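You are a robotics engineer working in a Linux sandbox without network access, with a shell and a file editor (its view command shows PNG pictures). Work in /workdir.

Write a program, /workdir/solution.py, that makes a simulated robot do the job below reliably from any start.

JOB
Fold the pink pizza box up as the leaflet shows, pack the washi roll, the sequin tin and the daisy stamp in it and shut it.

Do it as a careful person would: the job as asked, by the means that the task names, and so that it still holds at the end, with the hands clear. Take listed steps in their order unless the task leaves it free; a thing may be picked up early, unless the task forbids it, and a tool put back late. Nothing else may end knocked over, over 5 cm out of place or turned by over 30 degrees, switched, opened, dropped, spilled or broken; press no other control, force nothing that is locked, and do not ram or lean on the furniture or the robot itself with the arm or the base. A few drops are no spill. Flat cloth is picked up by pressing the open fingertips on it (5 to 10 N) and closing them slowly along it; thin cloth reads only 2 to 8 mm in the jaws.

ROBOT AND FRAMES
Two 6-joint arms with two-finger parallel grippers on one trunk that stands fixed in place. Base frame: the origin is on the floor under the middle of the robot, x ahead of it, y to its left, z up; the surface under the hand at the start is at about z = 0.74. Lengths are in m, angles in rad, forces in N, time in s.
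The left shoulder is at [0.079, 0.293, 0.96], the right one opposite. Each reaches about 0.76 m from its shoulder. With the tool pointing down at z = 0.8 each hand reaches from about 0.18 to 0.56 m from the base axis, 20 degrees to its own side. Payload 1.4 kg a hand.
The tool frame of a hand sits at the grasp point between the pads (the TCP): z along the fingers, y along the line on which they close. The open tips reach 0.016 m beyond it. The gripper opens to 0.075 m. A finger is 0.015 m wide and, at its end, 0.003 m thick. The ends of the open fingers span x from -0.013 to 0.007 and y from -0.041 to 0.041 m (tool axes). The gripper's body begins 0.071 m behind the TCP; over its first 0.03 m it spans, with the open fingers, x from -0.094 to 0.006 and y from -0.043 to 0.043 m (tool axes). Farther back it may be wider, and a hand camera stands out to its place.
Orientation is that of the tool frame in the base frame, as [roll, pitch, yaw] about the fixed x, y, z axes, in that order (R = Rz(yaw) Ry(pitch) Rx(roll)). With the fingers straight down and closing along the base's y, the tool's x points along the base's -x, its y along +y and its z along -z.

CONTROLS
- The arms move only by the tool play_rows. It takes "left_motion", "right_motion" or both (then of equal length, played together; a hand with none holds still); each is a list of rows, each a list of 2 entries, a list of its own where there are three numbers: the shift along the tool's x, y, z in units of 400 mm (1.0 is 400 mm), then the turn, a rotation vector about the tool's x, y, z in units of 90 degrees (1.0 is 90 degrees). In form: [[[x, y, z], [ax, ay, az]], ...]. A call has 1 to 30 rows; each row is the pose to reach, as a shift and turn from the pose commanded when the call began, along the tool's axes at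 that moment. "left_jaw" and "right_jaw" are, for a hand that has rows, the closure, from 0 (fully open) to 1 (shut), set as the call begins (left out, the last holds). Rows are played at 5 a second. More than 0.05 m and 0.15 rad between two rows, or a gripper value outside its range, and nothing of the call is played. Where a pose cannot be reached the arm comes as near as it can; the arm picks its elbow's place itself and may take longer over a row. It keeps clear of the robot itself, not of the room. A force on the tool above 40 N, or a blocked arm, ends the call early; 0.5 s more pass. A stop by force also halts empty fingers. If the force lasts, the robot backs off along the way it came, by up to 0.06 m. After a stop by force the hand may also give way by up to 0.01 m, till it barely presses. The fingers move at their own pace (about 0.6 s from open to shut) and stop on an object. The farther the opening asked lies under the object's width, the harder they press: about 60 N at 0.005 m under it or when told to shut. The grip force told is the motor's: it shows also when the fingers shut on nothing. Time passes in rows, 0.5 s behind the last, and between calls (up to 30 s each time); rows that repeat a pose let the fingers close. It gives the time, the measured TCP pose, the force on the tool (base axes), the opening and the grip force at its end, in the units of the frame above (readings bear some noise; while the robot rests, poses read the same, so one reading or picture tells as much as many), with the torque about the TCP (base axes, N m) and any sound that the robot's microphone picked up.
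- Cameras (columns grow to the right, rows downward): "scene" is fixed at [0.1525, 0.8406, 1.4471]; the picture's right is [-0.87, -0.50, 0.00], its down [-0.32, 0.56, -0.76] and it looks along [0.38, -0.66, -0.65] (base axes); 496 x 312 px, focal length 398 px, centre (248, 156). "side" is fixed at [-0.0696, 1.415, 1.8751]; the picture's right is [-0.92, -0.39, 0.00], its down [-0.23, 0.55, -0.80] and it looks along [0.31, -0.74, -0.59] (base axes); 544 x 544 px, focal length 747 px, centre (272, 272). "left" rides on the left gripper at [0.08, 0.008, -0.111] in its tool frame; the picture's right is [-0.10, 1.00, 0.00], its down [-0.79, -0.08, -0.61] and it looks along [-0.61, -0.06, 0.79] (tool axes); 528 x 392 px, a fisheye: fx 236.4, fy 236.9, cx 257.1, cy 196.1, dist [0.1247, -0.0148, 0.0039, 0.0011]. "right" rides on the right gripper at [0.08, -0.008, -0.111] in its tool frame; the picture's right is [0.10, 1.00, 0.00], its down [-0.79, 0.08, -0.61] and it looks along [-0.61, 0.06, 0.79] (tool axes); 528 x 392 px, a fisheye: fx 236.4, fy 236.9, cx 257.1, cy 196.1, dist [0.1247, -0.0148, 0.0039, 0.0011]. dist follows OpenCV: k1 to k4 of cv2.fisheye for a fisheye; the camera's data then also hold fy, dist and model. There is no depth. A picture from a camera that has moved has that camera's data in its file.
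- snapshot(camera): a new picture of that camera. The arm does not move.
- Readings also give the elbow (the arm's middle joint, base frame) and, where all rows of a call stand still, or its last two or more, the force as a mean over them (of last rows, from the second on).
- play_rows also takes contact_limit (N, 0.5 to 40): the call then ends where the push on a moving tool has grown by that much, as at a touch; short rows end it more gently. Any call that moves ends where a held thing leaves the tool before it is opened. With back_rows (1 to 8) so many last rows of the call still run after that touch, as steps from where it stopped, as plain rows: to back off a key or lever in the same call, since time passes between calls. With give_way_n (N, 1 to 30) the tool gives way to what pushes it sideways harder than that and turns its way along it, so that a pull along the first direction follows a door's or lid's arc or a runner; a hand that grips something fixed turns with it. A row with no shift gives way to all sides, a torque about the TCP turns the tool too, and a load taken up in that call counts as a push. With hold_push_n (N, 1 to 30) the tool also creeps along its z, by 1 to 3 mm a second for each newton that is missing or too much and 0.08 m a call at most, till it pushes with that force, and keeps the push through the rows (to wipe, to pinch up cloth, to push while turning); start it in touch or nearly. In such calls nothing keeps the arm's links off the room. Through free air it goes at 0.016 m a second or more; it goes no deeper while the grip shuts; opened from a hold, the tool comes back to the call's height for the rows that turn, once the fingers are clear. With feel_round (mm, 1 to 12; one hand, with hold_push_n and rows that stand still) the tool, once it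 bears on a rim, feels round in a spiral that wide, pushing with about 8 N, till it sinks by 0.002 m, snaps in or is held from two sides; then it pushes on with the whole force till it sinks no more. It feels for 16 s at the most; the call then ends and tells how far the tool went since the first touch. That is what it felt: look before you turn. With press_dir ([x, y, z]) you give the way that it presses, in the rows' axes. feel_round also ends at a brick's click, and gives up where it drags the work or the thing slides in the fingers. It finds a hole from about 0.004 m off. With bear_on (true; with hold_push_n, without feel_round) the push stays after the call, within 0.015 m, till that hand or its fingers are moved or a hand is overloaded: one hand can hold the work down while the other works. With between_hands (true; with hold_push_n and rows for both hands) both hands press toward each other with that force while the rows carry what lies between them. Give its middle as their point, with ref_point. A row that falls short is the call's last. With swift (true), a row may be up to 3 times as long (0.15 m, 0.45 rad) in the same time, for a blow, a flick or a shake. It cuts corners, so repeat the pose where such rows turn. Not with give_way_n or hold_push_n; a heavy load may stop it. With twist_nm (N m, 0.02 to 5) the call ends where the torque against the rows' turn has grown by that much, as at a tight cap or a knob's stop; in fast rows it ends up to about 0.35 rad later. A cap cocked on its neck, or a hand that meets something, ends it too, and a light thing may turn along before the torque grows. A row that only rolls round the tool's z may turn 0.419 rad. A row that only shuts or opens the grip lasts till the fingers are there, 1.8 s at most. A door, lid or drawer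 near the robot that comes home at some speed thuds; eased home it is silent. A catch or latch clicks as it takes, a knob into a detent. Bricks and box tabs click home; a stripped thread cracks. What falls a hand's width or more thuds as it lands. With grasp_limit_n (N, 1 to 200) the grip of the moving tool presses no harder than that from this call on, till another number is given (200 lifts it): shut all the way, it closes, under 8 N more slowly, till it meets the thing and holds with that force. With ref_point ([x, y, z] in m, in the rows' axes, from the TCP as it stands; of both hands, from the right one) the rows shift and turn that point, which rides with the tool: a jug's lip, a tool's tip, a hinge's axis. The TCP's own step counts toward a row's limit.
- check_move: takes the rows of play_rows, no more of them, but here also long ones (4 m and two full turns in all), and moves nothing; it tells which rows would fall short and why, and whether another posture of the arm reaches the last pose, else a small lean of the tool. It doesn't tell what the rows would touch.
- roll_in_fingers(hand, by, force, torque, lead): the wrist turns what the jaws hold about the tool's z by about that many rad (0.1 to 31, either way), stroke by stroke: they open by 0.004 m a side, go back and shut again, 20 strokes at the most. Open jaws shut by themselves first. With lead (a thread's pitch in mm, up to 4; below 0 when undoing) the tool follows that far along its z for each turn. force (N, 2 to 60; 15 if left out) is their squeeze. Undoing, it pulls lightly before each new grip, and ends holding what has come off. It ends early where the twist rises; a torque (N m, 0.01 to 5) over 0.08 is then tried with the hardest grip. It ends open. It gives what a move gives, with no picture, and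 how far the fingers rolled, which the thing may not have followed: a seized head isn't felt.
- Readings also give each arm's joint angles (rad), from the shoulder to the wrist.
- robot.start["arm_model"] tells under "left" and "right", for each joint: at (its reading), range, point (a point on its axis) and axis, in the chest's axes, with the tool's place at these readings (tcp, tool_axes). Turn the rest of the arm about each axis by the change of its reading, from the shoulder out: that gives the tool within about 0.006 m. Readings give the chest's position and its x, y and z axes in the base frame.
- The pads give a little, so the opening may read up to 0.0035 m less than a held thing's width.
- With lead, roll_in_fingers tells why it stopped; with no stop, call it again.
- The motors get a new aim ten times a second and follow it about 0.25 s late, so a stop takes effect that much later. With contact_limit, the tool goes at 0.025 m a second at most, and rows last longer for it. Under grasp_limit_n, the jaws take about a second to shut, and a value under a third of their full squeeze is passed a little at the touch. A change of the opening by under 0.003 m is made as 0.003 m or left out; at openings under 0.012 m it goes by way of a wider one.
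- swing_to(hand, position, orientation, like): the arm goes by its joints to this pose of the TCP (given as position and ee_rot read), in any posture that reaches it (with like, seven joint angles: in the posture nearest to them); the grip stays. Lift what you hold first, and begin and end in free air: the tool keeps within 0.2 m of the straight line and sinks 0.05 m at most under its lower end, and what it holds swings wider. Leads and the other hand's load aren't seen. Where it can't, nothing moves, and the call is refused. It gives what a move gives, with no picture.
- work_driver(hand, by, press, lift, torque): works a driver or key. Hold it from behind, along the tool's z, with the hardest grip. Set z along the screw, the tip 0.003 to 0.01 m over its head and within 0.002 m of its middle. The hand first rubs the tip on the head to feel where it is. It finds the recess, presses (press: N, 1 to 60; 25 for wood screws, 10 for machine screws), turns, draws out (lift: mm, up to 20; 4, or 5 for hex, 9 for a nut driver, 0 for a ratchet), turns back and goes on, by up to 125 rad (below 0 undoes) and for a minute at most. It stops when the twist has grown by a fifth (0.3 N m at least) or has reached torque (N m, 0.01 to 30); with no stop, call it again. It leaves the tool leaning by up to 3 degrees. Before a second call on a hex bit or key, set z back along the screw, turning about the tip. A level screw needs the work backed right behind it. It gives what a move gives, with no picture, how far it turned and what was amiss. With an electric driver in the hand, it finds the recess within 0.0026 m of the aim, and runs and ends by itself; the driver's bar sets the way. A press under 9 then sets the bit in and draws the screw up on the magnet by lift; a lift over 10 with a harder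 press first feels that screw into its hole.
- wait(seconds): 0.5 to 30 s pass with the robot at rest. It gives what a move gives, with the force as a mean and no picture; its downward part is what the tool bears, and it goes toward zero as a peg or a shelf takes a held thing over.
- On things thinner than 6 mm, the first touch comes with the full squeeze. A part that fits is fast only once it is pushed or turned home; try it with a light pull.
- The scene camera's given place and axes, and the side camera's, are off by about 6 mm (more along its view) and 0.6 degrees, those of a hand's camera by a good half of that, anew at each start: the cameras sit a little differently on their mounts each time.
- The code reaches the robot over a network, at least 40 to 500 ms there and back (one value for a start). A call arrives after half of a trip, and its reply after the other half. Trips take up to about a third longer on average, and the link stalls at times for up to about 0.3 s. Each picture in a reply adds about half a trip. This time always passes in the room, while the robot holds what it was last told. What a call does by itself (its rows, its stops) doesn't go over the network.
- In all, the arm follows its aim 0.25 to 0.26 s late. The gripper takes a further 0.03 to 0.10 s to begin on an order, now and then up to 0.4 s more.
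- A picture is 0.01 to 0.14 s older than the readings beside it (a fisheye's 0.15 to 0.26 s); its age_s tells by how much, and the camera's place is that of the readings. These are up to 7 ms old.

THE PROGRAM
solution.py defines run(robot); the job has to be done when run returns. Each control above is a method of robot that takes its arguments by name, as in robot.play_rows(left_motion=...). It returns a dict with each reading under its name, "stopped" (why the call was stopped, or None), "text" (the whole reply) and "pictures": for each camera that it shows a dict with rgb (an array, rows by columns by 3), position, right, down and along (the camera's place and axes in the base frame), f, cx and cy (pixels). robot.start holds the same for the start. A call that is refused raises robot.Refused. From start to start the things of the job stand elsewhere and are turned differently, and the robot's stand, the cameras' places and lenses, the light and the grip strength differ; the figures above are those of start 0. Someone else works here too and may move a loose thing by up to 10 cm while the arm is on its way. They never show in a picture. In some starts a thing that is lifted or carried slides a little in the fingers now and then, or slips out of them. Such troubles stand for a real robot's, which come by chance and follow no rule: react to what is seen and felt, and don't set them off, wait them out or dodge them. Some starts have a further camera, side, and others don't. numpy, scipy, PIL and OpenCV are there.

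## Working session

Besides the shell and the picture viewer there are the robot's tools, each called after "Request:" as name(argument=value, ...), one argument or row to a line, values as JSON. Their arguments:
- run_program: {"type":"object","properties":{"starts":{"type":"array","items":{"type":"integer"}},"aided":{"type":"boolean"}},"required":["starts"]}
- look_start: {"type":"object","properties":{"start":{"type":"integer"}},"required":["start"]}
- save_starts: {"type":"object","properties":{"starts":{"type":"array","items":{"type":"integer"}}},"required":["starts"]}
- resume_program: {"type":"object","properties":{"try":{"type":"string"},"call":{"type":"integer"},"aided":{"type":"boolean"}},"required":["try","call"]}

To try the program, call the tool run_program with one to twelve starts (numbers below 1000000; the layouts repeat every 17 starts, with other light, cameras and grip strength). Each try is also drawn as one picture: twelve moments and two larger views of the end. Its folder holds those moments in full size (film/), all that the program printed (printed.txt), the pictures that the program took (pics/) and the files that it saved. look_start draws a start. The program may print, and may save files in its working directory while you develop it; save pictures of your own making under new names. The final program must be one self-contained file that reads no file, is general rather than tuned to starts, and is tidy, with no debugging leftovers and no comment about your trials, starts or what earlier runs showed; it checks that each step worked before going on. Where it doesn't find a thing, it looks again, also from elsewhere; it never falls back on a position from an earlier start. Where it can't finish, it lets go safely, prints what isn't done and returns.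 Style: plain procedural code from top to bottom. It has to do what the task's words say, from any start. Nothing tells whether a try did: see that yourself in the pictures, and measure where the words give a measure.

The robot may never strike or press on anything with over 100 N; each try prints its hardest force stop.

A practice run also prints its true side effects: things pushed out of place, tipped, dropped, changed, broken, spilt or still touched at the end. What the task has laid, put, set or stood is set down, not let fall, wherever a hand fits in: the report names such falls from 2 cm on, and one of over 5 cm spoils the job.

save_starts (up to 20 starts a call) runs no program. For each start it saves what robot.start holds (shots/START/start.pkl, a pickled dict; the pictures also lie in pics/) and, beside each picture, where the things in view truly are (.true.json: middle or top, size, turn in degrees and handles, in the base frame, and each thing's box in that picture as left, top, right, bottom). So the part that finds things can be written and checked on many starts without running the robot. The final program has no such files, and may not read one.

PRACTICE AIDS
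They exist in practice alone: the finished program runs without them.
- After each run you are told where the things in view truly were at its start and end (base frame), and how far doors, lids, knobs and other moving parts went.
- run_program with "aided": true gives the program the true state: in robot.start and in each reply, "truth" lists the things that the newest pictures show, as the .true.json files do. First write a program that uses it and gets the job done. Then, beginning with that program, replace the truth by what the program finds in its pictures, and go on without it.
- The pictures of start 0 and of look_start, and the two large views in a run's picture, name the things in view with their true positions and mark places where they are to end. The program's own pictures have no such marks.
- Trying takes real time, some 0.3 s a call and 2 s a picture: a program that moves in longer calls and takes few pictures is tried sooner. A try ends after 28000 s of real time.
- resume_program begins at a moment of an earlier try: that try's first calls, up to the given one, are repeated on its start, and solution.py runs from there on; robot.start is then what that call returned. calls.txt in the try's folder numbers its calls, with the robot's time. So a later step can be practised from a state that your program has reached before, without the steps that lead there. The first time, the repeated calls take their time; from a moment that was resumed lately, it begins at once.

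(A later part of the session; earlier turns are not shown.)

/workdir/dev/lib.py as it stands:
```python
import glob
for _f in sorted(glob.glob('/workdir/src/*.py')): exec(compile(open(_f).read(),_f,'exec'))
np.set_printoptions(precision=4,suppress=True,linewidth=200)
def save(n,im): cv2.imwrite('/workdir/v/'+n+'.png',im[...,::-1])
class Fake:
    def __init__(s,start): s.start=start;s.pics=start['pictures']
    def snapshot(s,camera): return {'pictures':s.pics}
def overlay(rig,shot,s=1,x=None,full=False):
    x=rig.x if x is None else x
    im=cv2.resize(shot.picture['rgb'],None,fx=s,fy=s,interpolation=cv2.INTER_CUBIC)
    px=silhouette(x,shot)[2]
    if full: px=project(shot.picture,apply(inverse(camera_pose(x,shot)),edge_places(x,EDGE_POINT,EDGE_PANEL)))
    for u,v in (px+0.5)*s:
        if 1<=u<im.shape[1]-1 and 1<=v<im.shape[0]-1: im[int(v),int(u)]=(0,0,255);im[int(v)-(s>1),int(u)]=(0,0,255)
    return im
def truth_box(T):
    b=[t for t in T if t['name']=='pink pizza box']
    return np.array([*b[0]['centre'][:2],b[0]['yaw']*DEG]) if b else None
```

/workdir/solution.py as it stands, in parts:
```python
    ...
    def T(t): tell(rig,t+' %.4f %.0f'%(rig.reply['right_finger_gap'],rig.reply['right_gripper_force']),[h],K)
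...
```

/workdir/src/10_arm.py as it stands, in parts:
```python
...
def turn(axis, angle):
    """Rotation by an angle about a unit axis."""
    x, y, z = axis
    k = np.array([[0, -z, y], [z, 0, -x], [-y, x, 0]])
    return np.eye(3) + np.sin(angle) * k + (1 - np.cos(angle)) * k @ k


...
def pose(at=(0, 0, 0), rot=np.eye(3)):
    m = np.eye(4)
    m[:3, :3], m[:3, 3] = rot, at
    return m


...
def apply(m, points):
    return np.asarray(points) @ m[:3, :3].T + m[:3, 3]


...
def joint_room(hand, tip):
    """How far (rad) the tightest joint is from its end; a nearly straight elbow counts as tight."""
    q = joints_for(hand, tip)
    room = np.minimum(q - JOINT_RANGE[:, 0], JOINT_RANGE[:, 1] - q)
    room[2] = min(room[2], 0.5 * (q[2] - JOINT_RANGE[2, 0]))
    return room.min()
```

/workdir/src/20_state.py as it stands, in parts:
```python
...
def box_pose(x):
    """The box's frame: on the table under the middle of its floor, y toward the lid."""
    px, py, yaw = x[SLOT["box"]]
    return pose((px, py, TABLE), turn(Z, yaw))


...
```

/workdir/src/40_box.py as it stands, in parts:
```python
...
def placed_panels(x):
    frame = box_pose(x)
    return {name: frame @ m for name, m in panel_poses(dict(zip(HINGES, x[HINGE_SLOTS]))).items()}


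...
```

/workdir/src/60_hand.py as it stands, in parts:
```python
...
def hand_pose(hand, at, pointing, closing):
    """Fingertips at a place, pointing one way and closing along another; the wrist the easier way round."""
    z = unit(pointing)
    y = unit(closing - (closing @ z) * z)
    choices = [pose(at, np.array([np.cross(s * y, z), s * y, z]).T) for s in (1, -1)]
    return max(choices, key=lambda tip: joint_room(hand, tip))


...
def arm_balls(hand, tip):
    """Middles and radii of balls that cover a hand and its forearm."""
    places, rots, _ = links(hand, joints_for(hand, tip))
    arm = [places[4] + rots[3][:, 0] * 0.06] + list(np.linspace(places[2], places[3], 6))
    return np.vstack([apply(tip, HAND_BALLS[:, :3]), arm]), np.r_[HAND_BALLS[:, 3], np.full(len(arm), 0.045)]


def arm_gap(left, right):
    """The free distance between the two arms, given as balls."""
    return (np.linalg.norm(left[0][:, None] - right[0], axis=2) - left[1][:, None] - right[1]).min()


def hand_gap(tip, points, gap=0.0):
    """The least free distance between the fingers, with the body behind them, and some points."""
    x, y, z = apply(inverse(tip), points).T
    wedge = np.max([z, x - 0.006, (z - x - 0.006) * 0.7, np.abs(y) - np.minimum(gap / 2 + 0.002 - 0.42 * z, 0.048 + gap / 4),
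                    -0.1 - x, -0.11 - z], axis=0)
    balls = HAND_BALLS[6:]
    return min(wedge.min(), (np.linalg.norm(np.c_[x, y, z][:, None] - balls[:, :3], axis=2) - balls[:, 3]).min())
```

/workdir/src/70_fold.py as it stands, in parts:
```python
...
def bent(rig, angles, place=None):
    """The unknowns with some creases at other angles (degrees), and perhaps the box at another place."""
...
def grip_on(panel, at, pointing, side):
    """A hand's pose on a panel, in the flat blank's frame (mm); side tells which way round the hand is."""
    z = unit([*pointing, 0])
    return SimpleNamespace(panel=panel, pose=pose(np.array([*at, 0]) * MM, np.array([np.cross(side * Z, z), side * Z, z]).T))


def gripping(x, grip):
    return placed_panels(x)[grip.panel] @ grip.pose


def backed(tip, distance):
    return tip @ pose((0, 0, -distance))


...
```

```bash
cd /workdir; cat > /tmp/w1.py <<'E'
import sys; sys.path.insert(0,'/workdir/dev')
from lib import *
import pickle,itertools
d=pickle.load(open('/workdir/runs/044_start14/mark_rolled.pkl','rb'));d.pop('n');rig=SimpleNamespace(**d)
grid=np.mgrid[-120:121:6,-163:285:6,:1].reshape(3,-1).T*MM
PTS={n:np.array([p for p in grid if cv2.pointPolygonTest(o[:,:2].astype(np.float32),tuple(p[:2]),False)>=0]+list(o)) for n,o in OUTLINES.items()}
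def pts(x,skip):
    P=placed_panels(x);return np.vstack([apply(P[n],PTS[n]) for n in P if n not in skip])
def front_grip(x,at=0,tilt=20):
    B=box_pose(x);t=hand_pose('right',apply(B,(at*MM,-.0658,.028)),-Z,B[:3,1])
    return max([t@pose(rot=turn(Y,s*tilt*DEG)) for s in (1,-1)],key=lambda m:joint_room('right',m))
if __name__=='__main__':
  wing=sys.argv[1]+' wing';sx=1 if sys.argv[1]=='right' else -1
  res=[]
  for place in [(.34,.18,-15),(.34,.18,3),(.35,.18,20),(.38,.17,35)]:
    for bw,s,t in itertools.product((50,70,88),(1,-1),(0,15,30,45)):
        g=grip_on(wing,(sx*101,213),(-sx*np.sin(t*DEG),-np.cos(t*DEG)),s)
        xs=[bent(rig,{'back wall':bw,wing:a},(place[0],place[1],place[2]*DEG)) for a in np.linspace(0,155,9)]
        tips=[gripping(x,g) for x in xs];R=front_grip(xs[0])
        room=min(joint_room('left',m) for m in tips+[backed(tips[0],.04)])
        if room<.03: continue
        gap=min(hand_gap(m,pts(x,[wing])) for m,x in zip(tips,xs))
        ag=min(arm_gap(arm_balls('left',m),arm_balls('right',R)) for m in tips)
        body=min((lambda b:(b[0][:11,0]-b[1][:11]).min())(arm_balls('left',m)) for m in tips)
        res.append((gap,f'{place} bw{bw} s{s} t{t} room {room:.2f} gap {gap*1e3:.0f} arms {ag*1e3:.0f} body {body*1e3:.0f} rroom {joint_room("right",R):.2f}'))
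  print(wing);print('\n'.join(r[1] for r in res if r[0]>-.004))
E
python3 /tmp/w1.py left > /tmp/o1 & python3 /tmp/w1.py right > /tmp/o2; wait; cat /tmp/o1 /tmp/o2
```

```text
left wing
(0.35, 0.18, 20) bw70 s1 t30 room 0.11 gap -3 arms -29 body 40 rroom 0.43
(0.35, 0.18, 20) bw88 s1 t30 room 0.06 gap -3 arms -66 body 69 rroom 0.43
(0.38, 0.17, 35) bw50 s1 t45 room 0.11 gap 1 arms 18 body -1 rroom 0.33
(0.38, 0.17, 35) bw70 s1 t30 room 0.28 gap -3 arms -44 body 59 rroom 0.33
(0.38, 0.17, 35) bw70 s1 t45 room 0.06 gap 1 arms -66 body 41 rroom 0.33
right wing
```

```bash
cd /workdir; cat > /tmp/w2.py <<'E'
exec(open('/tmp/w1.py').read().split("if __name__")[0])
wing=sys.argv[1]+' wing';sx=1 if sys.argv[1]=='right' else -1
A=np.arange(0,161,10)
res=[]
for place in [(.36,.20,-60),(.36,.19,-40),(.35,.18,-20),(.35,.18,3),(.36,.18,20),(.40,.17,35)]:
    for bw,s,t in itertools.product((50,70,88),(1,-1),(0,25,45,60)):
        g=grip_on(wing,(sx*102,212),(-sx*np.sin(t*DEG),-np.cos(t*DEG)),s)
        xs=[bent(rig,{'back wall':bw,wing:a},(place[0],place[1],place[2]*DEG)) for a in A]
        tips=[gripping(x,g) for x in xs];Rb=arm_balls('right',front_grip(xs[0]))
        line=''
        for m,x in zip(tips,xs):
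            if joint_room('left',m)<.03: line+='j';continue
            b=arm_balls('left',m)
            line+='b' if (b[0][:11,0]-b[1][:11]).min()<.15 else 'a' if arm_gap(b,Rb)<.0 else 'c' if hand_gap(m,pts(x,[wing]))<-.002 else '.'
        n=max(len(p) for p in ''.join(c if c=='.' else ' ' for c in line).split(' '))
        if line.startswith('.'*11) or line[7:15]=='.'*8: res.append(f'{place} bw{bw} s{s:+d} t{t:2d} {line}')
print(wing);print('\n'.join(res))
E
python3 /tmp/w2.py left > /tmp/o1 & python3 /tmp/w2.py right > /tmp/o2; wait; cat /tmp/o1 /tmp/o2
```

```text
left wing
(0.36, 0.2, -60) bw70 s-1 t45 .............aajj
(0.36, 0.19, -40) bw50 s-1 t45 .............jjjj
(0.36, 0.19, -40) bw50 s-1 t60 .............jjjj
(0.36, 0.19, -40) bw70 s-1 t45 .............ajjj
(0.35, 0.18, 3) bw50 s+1 t25 jjjjjjj.........c
(0.35, 0.18, 3) bw50 s+1 t45 bjjjjbb........jj
(0.36, 0.18, 20) bw50 s+1 t25 jjjjbbb.........c
(0.36, 0.18, 20) bw50 s+1 t45 jjjbbbb.........c
(0.4, 0.17, 35) bw50 s+1 t25 jjbbbb..........c
(0.4, 0.17, 35) bw50 s+1 t45 bbbbbb..........c
right wing
(0.35, 0.18, -20) bw88 s-1 t 0 ............jjjjj
(0.35, 0.18, 3) bw50 s+1 t45 jjjjjjj........cc
(0.36, 0.18, 20) bw50 s+1 t45 jjjjjjj........cc
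(0.36, 0.18, 20) bw50 s-1 t 0 ............jjjjj
(0.36, 0.18, 20) bw50 s-1 t45 jjjjjj..........j
(0.36, 0.18, 20) bw70 s-1 t 0 ..............jjj
(0.4, 0.17, 35) bw50 s-1 t 0 ..............jjj
(0.4, 0.17, 35) bw50 s-1 t25 ................j
(0.4, 0.17, 35) bw50 s-1 t45 jjjjjj..........c
(0.4, 0.17, 35) bw70 s-1 t 0 ..............ccj
```

```bash
cd /workdir; cat > /tmp/w3.py <<'E'
exec(open('/tmp/w1.py').read().split("if __name__")[0])
grid=np.mgrid[-120:121:12,-163:285:12,:1].reshape(3,-1).T*MM
PTS={n:np.array([p for p in grid if cv2.pointPolygonTest(o[:,:2].astype(np.float32),tuple(p[:2]),False)>=0]+list(o)+list(EDGE_POINT[EDGE_PANEL==i][::2])) for i,(n,o) in enumerate(OUTLINES.items())}
what=sys.argv[1];rng=np.random.default_rng(int(sys.argv[2]))
sx={'left':-1,'right':1,'flap':0}[what];hinge=what+' wing' if sx else 'flap';END=150 if sx else 140
def rgrip(at,tilt,s):
    return SimpleNamespace(panel='front wall',pose=pose((at*MM,-.097,.0033),np.array([np.cross(s*Z,Y),s*Z,Y]).T@turn(Y,tilt*DEG)))
def score(p,s,rs,show=False):
    a,b=p[:4],p[4:8];t,at,rt=p[8:]
    g=grip_on(hinge,(sx*102,212),(-sx*np.sin(t*DEG),-np.cos(t*DEG)),s) if sx else grip_on('flap',(0,268),(np.sin(t*DEG),-np.cos(t*DEG)),s)
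    R=rgrip(at,rt,rs);ms=[]
    for u in np.linspace(0,1,6):
        q=a+(b-a)*u;base={'back wall':q[3],hinge:u*END}
        if not sx: base.update({'left wing':88,'right wing':88})
        x=bent(rig,base,(q[0]*MM,q[1]*MM,q[2]*DEG));m=gripping(x,g);r=gripping(x,R);P=pts(x,[hinge])
        lb,rb=arm_balls('left',m),arm_balls('right',r)
        low=P[P[:,2]<TABLE+.06]
        ms.append([min(joint_room('left',m),joint_room('left',backed(m,.04)) if u==0 else 9)/.15,joint_room('right',r)/.15,(hand_gap(m,P)+.002)/.004,arm_gap(lb,rb)/.03,((lb[0][:11,0]-lb[1][:11]).min()-.15)/.03,((rb[0][:11,0]-rb[1][:11]).min()-.13)/.03,(low[:,1].min()-.055)/.015,(.66-P[:,0].max())/.02,(q[0]-315)/15,((lb[0][:11,2]-lb[1][:11]).min()-TABLE)/.01])
    ms=np.array(ms)
    if show: print(np.round(ms.min(0),1))
    return min(ms.min(),1.3)-.0005*np.abs(a-b).sum()
lo=np.array([320,130,-70,5 if not sx else 35]*2+[0 if sx else -40,-45,-33]);hi=np.array([460,260,60,88]*2+[60 if sx else 40,45,33])
import time
t0=time.time();out=[]
for s in (1,-1):
  for rs in (1,-1):
    pop=rng.uniform(lo,hi,(40,11));pop[:,4:7]=pop[:,:3];sc=np.array([score(p,s,rs) for p in pop])
    for it in range(70):
        if it==12 and sc.max()<-2.5: break
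        for i in range(len(pop)):
            a,b=pop[rng.choice(len(pop),2,replace=False)];best=pop[np.argsort(-sc)[rng.integers(5)]]
            c=np.where(rng.random(11)<.85,pop[i]+.6*(best-pop[i])+.6*(a-b),pop[i]).clip(lo,hi);v=score(c,s,rs)
            if v>sc[i]: pop[i],sc[i]=c,v
    p=pop[sc.argmax()];print(what,s,rs,round(sc.max(),2),np.round(p).astype(int),end=' ');score(p,s,rs,True)
E
(timeout 570 python3 /tmp/w3.py left 0 > /tmp/o1; timeout 200 python3 /tmp/w3.py flap 0 > /tmp/o3) & timeout 570 python3 /tmp/w3.py right 0 > /tmp/o2; wait; cat /tmp/o1 /tmp/o2 /tmp/o3
```

```text
Still running in the background as job /tmp/bash_jobs.1000/a18b000c6572 (pid 4243).
```

```bash
cd /workdir; ls; ls src dev; wc -l src/*.py dev/*.py; cat /tmp/o1 /tmp/o2 /tmp/o3; ps aux | grep w3 | head
```

```text
dev
geo0.py
kin.py
pics
runs
shots
solution.py
src
start0
v
dev:
__pycache__
arm.py
blank.npy
cal1.pkl
cal1.py
cal2.py
cal3.py
cam.py
core.py
fr1.py
fr2.py
grip1.py
harness.py
last.py
lg.py
lib.py
model.py
mont.py
outline.py
t1.py
t2.py
t3.py
tips0.py
top1.py

src:
10_arm.py
20_state.py
30_move.py
40_box.py
50_see.py
60_hand.py
62_look.py
65_drag.py
70_fold.py
  158 src/10_arm.py
  109 src/20_state.py
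  107 src/30_move.py
   79 src/40_box.py
  186 src/50_see.py
   51 src/60_hand.py
   66 src/62_look.py
   73 src/65_drag.py
  188 src/70_fold.py
   54 dev/arm.py
   19 dev/cal1.py
    9 dev/cal2.py
   37 dev/cal3.py
   25 dev/cam.py
   50 dev/core.py
   21 dev/fr1.py
   20 dev/fr2.py
   12 dev/grip1.py
   50 dev/harness.py
   11 dev/last.py
    8 dev/lg.py
   18 dev/lib.py
   56 dev/model.py
   16 dev/mont.py
   35 dev/outline.py
   18 dev/t1.py
   15 dev/t2.py
    9 dev/t3.py
   19 dev/tips0.py
   14 dev/top1.py
 1533 total
left 1 1 0.86 [460 167  30  85 459 167  20  35  29  29 -32] [1.  0.9 0.9 0.9 0.9 7.3 0.9 4.9 9.6 8.9]
left 1 -1 -0.83 [369 130   8  88 368 132   6  49  17 -45  32] [-0.8 -0.8 -0.1 -0.8 -0.8  1.  -0.2  9.5  3.5 11.4]
left -1 1 0.51 [330 218 -36  51 323 260 -58  68  54  45  33] [ 0.6  0.6  0.6  0.6  0.9  4.6  4.1  7.1  0.6 10. ]
left -1 -1 0.31 [351 161 -30  36 320 137   4  35  52 -40  20] [0.4 0.4 0.4 1.8 0.4 0.4 0.4 5.7 0.4 7.2]
right 1 1 -1.21 [320 246  53  35 320 246  29  36  41 -40 -20] [-1.2  1.9 -1.2  3.4 -1.2  1.8  5.8 11.8  0.3  7.3]
right 1 -1 -1.96 [320 130  19  38 320 130  19  36  36 -45  31] [-2.  -2.  -2.   4.9  0.3  0.2 -1.1 12.2  0.3  8.1]
right -1 1 1.3 [412 195  60  55 412 195  60  55  32 -36 -27] [1.4 2.1 1.3 2.2 1.8 7.6 2.5 7.5 6.5 9.9]
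right -1 -1 -0.81 [320 140   8  81 320 140   8  81  10 -26  33] [-0.2 -0.2 -0.8  1.1  2.9  0.1  0.4 12.7  0.3 13.8]
agent     4255  0.0  0.0   7696  3236 ?        S    16:46   0:00 timeout 200 python3 /tmp/w3.py flap 0
agent     4281  0.0  0.0   4320  2640 ?        S    16:49   0:00 grep w3
```

```bash
cd /workdir; cat src/10_arm.py src/20_state.py src/30_move.py
```

```text
from types import SimpleNamespace

import cv2
import numpy as np
from scipy.ndimage import gaussian_filter, map_coordinates
from scipy.spatial.transform import Rotation

MM = 0.001
DEG = np.pi / 180
TABLE = 0.74
HANDS = {"left": 1, "right": -1}
X, Y, Z = np.eye(3)


class Trouble(Exception):
    """A step could not be done."""


class Slip(Trouble):
    """The robot felt what it held leave the fingers."""


# ---------------------------------------------------------------- poses

def turn(axis, angle):
    """Rotation by an angle about a unit axis."""
    x, y, z = axis
    k = np.array([[0, -z, y], [z, 0, -x], [-y, x, 0]])
    return np.eye(3) + np.sin(angle) * k + (1 - np.cos(angle)) * k @ k


def spin(vector):
    """Rotation by a rotation vector."""
    angle = np.linalg.norm(vector)
    return turn(np.asarray(vector) / angle, angle) if angle > 1e-12 else np.eye(3)


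def unspin(rot):
    return Rotation.from_matrix(rot).as_rotvec()


def unit(v):
    return np.asarray(v, float) / np.linalg.norm(v)


def pose(at=(0, 0, 0), rot=np.eye(3)):
    m = np.eye(4)
    m[:3, :3], m[:3, 3] = rot, at
    return m


def inverse(m):
    return pose(-m[:3, :3].T @ m[:3, 3], m[:3, :3].T)


def apply(m, points):
    return np.asarray(points) @ m[:3, :3].T + m[:3, 3]


def nudge(six):
    return pose(six[:3], spin(six[3:]))


def shifted(m, by):
    return pose(m[:3, 3] + by, m[:3, :3])


def between(a, b, step=0.02, swing=0.1):
    """Poses on the straight way from a (left out) to b."""
    shift, twist = b[:3, 3] - a[:3, 3], unspin(a[:3, :3].T @ b[:3, :3])
    n = int(max(np.linalg.norm(shift) / step, np.linalg.norm(twist) / swing)) + 1
    return [pose(a[:3, 3] + shift * k / n, a[:3, :3] @ spin(twist * k / n)) for k in range(1, n + 1)]


def through(poses, step=0.02, swing=0.1):
    return [m for a, b in zip(poses, poses[1:]) for m in between(a, b, step, swing)]


# ---------------------------------------------------------------- the arms
# A hand's pose is that of the middle between its fingertips, with the tool's axes.

DOWN = np.diag([-1.0, 1, -1])
UPPER_ARM, FOREARM, WRIST_LINK = 0.264, np.array([0.245, 0, 0.06]), 0.074
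WRIST_TO_TIP = np.array([0.044, 0, 0.1823])
TIP_TO_TCP = pose((0, 0, -0.016))
JOINT_RANGE = np.array([[-2.58, 3.01], [-1.53, 2.05], [0.25, 3.05], [-1.53, 1.53], [0.04, 3.1], [-2.05, 2.05]])
LINK_MASSES = [(1, 1.47, (0, 0, 0.13)), (2, 0.98, (0.12, 0, 0.055)), (3, 0.47, (0.03, 0, -0.06)),
               (4, 0.4, (0, 0, -0.01)), (5, 0.55, (0.005, 0, 0.07))]
STIFFNESS = np.array([80.0, 80, 80, 10, 10, 10])
BACKLASH = np.array([0.003, 0.0012, 0.0004, 0.0008, 0.001, 0.002])


def arm_base(hand):
    return np.array([0.06, 0.3 * HANDS[hand], 0.96])


def links(hand, q):
    """Place and rotation of each joint's link, and the joints' axes."""
    side = HANDS[hand]
    r0 = turn(Z, -side * q[0])
    r1 = r0 @ turn(Y, q[1])
    r2 = r1 @ turn(Y, q[2] - np.pi / 2)
    r3 = r2 @ turn(Y, q[3] - np.pi / 2)
    r4 = r3 @ turn(X, side * (q[4] - np.pi / 2))
    r5 = r4 @ turn(Z, side * q[5]) @ DOWN
    p0 = arm_base(hand)
    p1 = p0 + r0[:, 0] * 0.02
    p2 = p1 + r1[:, 2] * UPPER_ARM
    p3 = p2 + r2 @ FOREARM
    p4 = p3 - r3[:, 2] * WRIST_LINK
    axes = np.array([-side * Z, r0[:, 1], r0[:, 1], r0[:, 1], side * r3[:, 0], side * r4[:, 2]])
    return np.array([p0, p1, p2, p3, p4, p4]), (r0, r1, r2, r3, r4, r5), axes


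def forward(hand, q):
    places, rots, _ = links(hand, q)
    return pose(places[5] + rots[5] @ WRIST_TO_TIP, rots[5])


def jacobian(hand, q):
    """Speed of the fingertips for each joint."""
    places, rots, axes = links(hand, q)
    return np.cross(axes, places[5] + rots[5] @ WRIST_TO_TIP - places).T


def weight_torques(hand, q):
    places, rots, axes = links(hand, q)
    torques = np.zeros(6)
    for link, mass, middle in LINK_MASSES:
        arm = places[link] + rots[link] @ middle - places[:link + 1]
        torques[:link + 1] += 9.81 * mass * (arm[:, 0] * axes[:link + 1, 1] - arm[:, 1] * axes[:link + 1, 0])
    return torques


def joints_for(hand, tip):
    """Joint angles for a pose; beyond reach, the elbow comes out under its range."""
    side = HANDS[hand]
    wrist = tip[:3, 3] - tip[:3, :3] @ WRIST_TO_TIP - arm_base(hand)
    heading = np.arctan2(wrist[1], wrist[0])
    m = turn(Z, -heading) @ tip[:3, :3] @ DOWN
    pitch, lean, roll = np.arctan2(m[0, 2], m[2, 2]), np.arcsin(np.clip(-m[1, 2], -1, 1)), np.arctan2(m[1, 0], m[1, 1])
    out = np.hypot(wrist[0], wrist[1]) - 0.02 + WRIST_LINK * np.sin(pitch)
    up = wrist[2] + WRIST_LINK * np.cos(pitch)
    fore = np.linalg.norm(FOREARM)
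    cosine = (out ** 2 + up ** 2 - UPPER_ARM ** 2 - fore ** 2) / (2 * UPPER_ARM * fore)
    bend = np.arccos(np.clip(cosine, -1, 1)) - max(cosine - 1, 0)
    shoulder = np.arctan2(out, up) - np.arctan2(fore * np.sin(bend), UPPER_ARM + fore * np.cos(bend))
    elbow = bend + np.arctan2(FOREARM[2], FOREARM[0])
    return np.array([-side * heading, shoulder, elbow, pitch - shoulder - elbow + np.pi,
                     np.pi / 2 + side * lean, side * roll])


def joint_room(hand, tip):
    """How far (rad) the tightest joint is from its end; a nearly straight elbow counts as tight."""
    q = joints_for(hand, tip)
    room = np.minimum(q - JOINT_RANGE[:, 0], JOINT_RANGE[:, 1] - q)
    room[2] = min(room[2], 0.5 * (q[2] - JOINT_RANGE[2, 0]))
    return room.min()
# ---------------------------------------------------------------- what is known
# One Kalman filter holds each arm's errors, the fixed cameras' errors, the box's place and its creases.

HINGES = ["left side", "right side", "left front ear", "right front ear", "left back ear", "right back ear",
          "front wall", "wall top", "inner wall", "back wall", "lid", "left wing", "right wing", "flap"]
ARM_ERRORS = {
    "zero": ([0, 0, 0, 0, 0, 0], [0.015, 0.015, 0.015, 0.025, 0.025, 0.025]),
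    "sag": ([0.001, 0.0007, 0.0013, 0.006, 0.018, 0.005], [1e-5, 0.0006, 0.001, 0.005, 0.012, 0.005]),
    "base": ([0] * 6, [0.004] * 3 + [0.008] * 3),
    "mount": ([0] * 6, [0.003] * 3 + [0.006] * 3),
    "drift": ([0] * 6, [0.0012] * 3 + [0.003] * 3)}
UNKNOWNS = {(hand, name): prior for hand in HANDS for name, prior in ARM_ERRORS.items()}
UNKNOWNS.update({camera: ([0] * 6, [0.007] * 3 + [0.011] * 3) for camera in ("scene", "side")})
UNKNOWNS["box"] = ([0] * 3, [0.02, 0.02, 0.1])
UNKNOWNS.update({hinge: ([0], [0.1 * DEG]) for hinge in HINGES})
ENDS = np.cumsum([len(mean) for mean, _ in UNKNOWNS.values()])
SLOT = {key: np.arange(end - len(mean), end) for (key, (mean, _)), end in zip(UNKNOWNS.items(), ENDS)}
HINGE_SLOTS = np.concatenate([SLOT[hinge] for hinge in HINGES])


def read_tcp(reply, hand):
    return pose(reply[hand + "_position"], Rotation.from_euler("xyz", reply[hand + "_ee_rot"]).as_matrix())


def given_camera(picture):
    return pose(picture["position"], np.array([picture["right"], picture["down"], picture["along"]]).T)


def new_rig(robot):
    start = robot.start
    rig = SimpleNamespace(robot=robot, reply=start, ordered={}, heading={}, mount={}, aim={}, jaw={}, push={})
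    rig.x = np.concatenate([mean for mean, _ in UNKNOWNS.values()]).astype(float)
    rig.cov = np.diag(np.concatenate([spread for _, spread in UNKNOWNS.values()]) ** 2)
    rig.fixed_cameras = [name for name in ("scene", "side") if name in start["pictures"]]
    for hand in HANDS:
        rig.ordered[hand] = read_tcp(start, hand)
        rig.heading[hand] = np.zeros(6)
        rig.jaw[hand] = 0.0
        rig.push[hand] = np.zeros(3)
        rig.mount[hand] = TIP_TO_TCP @ inverse(rig.ordered[hand]) @ given_camera(start["pictures"][hand])
        rig.aim[hand] = tip_pose(rig, hand)
    return rig


def read_joints(rig, hand):
    return joints_for(hand, read_tcp(rig.reply, hand) @ inverse(TIP_TO_TCP))


def base_error(x, hand):
    about = pose(arm_base(hand))
    return about @ nudge(x[SLOT[hand, "base"]]) @ inverse(about)


def joint_error(x, hand, q, heading, push):
    load = weight_torques(hand, q) - jacobian(hand, q).T @ push
    return x[SLOT[hand, "zero"]] + x[SLOT[hand, "sag"]] * load - BACKLASH * heading


def true_tip(x, hand, q, heading, push):
    tip = base_error(x, hand) @ forward(hand, q + joint_error(x, hand, q, heading, push))
    drift = x[SLOT[hand, "drift"]]
    return pose(tip[:3, 3] + drift[:3], spin(drift[3:]) @ tip[:3, :3])


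def tip_pose(rig, hand):
    """Where the fingertips truly are."""
    return true_tip(rig.x, hand, read_joints(rig, hand), rig.heading[hand], rig.push[hand])


def motor_angles(rig, hand, tip, push):
    """What the joints read when the fingertips truly have this pose."""
    drift = rig.x[SLOT[hand, "drift"]]
    tip = pose(tip[:3, 3] - drift[:3], spin(-drift[3:]) @ tip[:3, :3])
    q = joints_for(hand, inverse(base_error(rig.x, hand)) @ tip)
    return q - joint_error(rig.x, hand, q, 0, push)


def box_pose(x):
    """The box's frame: on the table under the middle of its floor, y toward the lid."""
    px, py, yaw = x[SLOT["box"]]
    return pose((px, py, TABLE), turn(Z, yaw))


def crease(rig, hinge):
    """A crease's angle in degrees."""
    return float(rig.x[SLOT[hinge][0]]) / DEG


def forget(rig, key, spread, value=None):
    """Make something uncertain again, around a new value if one is given."""
    slot = SLOT[key]
    rig.cov[slot, :] = 0
    rig.cov[:, slot] = 0
    rig.cov[slot, slot] = np.square(spread)
    if value is not None:
        rig.x[slot] = value


def loosen(rig, key, spread):
    rig.cov[SLOT[key], SLOT[key]] += np.square(spread)


def fade_drift(rig, hand, keep):
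    """What a picture showed of an arm's leftover error holds less the farther the arm moves."""
    slot = SLOT[hand, "drift"]
    rig.x[slot] *= keep
    rig.cov[slot, :] *= keep
    rig.cov[:, slot] *= keep
    loosen(rig, (hand, "drift"), np.array(ARM_ERRORS["drift"][1]) * np.sqrt(1 - keep ** 2))
# ---------------------------------------------------------------- moving

NO_PUSH = np.zeros(3)


def dead_band(hand, q):
    """How far each joint trails its order through friction."""
    return np.array([0.007, 0.014, 0.014, 0.014, 0.013, 0.013]) + [0, 0.001, 0, 0, 0, 0] * np.abs(weight_torques(hand, q))


def blend(a, b, share):
    twist = unspin(a[:3, :3].T @ b[:3, :3])
    return pose(a[:3, 3] + share * (b[:3, 3] - a[:3, 3]), a[:3, :3] @ spin(share * twist))


def play(rig, orders, jaws=None, **options):
    """Send TCP poses to the robot as rows, both hands in step."""
    count = max(len(path) for path in orders.values())
    paths = {hand: [rig.ordered[hand]] + path + path[-1:] * (count - len(path)) for hand, path in orders.items()}
    steps = []
    for i in range(count):
        parts = max(len(between(path[i], path[i + 1], 0.048, 0.145)) for path in paths.values())
        for k in range(1, parts + 1):
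            steps.append({hand: blend(path[i], path[i + 1], k / parts) for hand, path in paths.items()})
    for first in range(0, len(steps), 30):
        batch = steps[first:first + 30]
        call = dict(options)
        for hand in paths:
            back = inverse(rig.ordered[hand])
            rows = [back @ step[hand] for step in batch]
            call[hand + "_motion"] = [[(m[:3, 3] / 0.4).tolist(), (unspin(m[:3, :3]) / (np.pi / 2)).tolist()] for m in rows]
            if jaws and hand in jaws:
                call[hand + "_jaw"] = rig.jaw[hand] = float(jaws[hand])
        rig.reply = rig.robot.play_rows(**call)
        cause = rig.reply["stopped"] or next((key for key in rig.reply if "out of reach" in key), None)
        for hand in paths:
            rig.ordered[hand] = read_tcp(rig.reply, hand) if cause else batch[-1][hand]
            if cause:
                rig.push[hand] = NO_PUSH
                rig.aim[hand] = tip_pose(rig, hand)
        if cause:
            raise (Slip if "left the tool" in cause else Trouble)(f"a move ended early: {cause}")


def follow(rig, paths, pushes=None, jaws=None, rest=1, **options):
    """Move the fingertips through poses, one a row, leading each joint by its friction.

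    pushes gives a hand a force (base axes) to bear on what it touches: one to build up to, or one a row."""
    orders = {}
    for hand, path in paths.items():
        before = start = motor_angles(rig, hand, rig.aim[hand], rig.push[hand])
        forces = np.asarray((pushes or {}).get(hand, rig.push[hand]), float)
        if forces.ndim == 1:
            path = path + path[-1:] * (int(np.linalg.norm(forces - rig.push[hand]) / 2.5) - len(path))
            forces = np.linspace(rig.push[hand], forces, len(path) + 1)[1:]
        orders[hand] = []
        last = joints_for(hand, rig.aim[hand])
        for tip, force in zip(path, forces):
            if joint_room(hand, tip) < -0.02:
                raise Trouble(f"the {hand} arm can't reach {np.round(tip[:3, 3], 3)}")
            q, plain = motor_angles(rig, hand, tip, force), joints_for(hand, tip)
            heading = rig.heading[hand] = np.clip(rig.heading[hand] + (plain - last) / 0.002, -1, 1)
            lead = heading * (dead_band(hand, q) + BACKLASH) + jacobian(hand, q).T @ force / STIFFNESS
            ordered = np.clip(q + lead, JOINT_RANGE[:, 0] + 0.01, JOINT_RANGE[:, 1] - 0.01)
            orders[hand].append(forward(hand, ordered) @ TIP_TO_TCP)
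            before, last = q, plain
        orders[hand] += orders[hand][-1:] * rest
        rig.aim[hand], rig.push[hand] = path[-1], forces[-1]
        fade_drift(rig, hand, np.exp(-np.linalg.norm(before - start)))
    play(rig, orders, jaws, **options)


def go(rig, hand, *poses, jaw=None, push=None, step=0.02, swing=0.1, **options):
    """Move one hand along straight lines through the poses."""
    follow(rig, {hand: through([rig.aim[hand], *poses], step, swing)},
           None if push is None else {hand: push}, None if jaw is None else {hand: jaw}, **options)


def bear(rig, **pushes):
    """Change what the hands push with, where they are."""
    follow(rig, {hand: [rig.aim[hand]] for hand in pushes}, pushes)


def arc_by_joints(hand, a, b):
    """Poses from a (left out) to b with all joints turning evenly."""
    qa, qb = joints_for(hand, a), joints_for(hand, b)
    count = int(max(np.abs(qb - qa).max() / 0.11, np.linalg.norm(b[:3, 3] - a[:3, 3]) / 0.03)) + 1
    return [forward(hand, qa + (qb - qa) * k / count) for k in range(1, count + 1)]


def raised(hand, tip, height):
    """The same pose, no lower than a height over the table, and drawn toward the shoulder if reach asks for it."""
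    tip = shifted(tip, Z * max(TABLE + height - tip[2, 3], 0))
    inward = unit((arm_base(hand) - tip[:3, 3]) * [1, 1, 0])
    choices = [shifted(tip, inward * distance) for distance in np.arange(0, 0.08, 0.005)]
    return next((choice for choice in choices if joint_room(hand, choice) > 0.02), tip)


def travel_path(rig, hand, tip, height):
    """Up to a height over the table, across and down to a pose."""
    a, b = raised(hand, rig.aim[hand], height), raised(hand, tip, height)
    across = [raised(hand, m, height) for m in arc_by_joints(hand, a, b)]
    return between(rig.aim[hand], a, 0.02) + across + between(b, tip, 0.02)


def travel(rig, height=0.09, jaws=None, **tips):
    follow(rig, {hand: travel_path(rig, hand, tip, height) for hand, tip in tips.items()}, jaws=jaws, rest=2)
```

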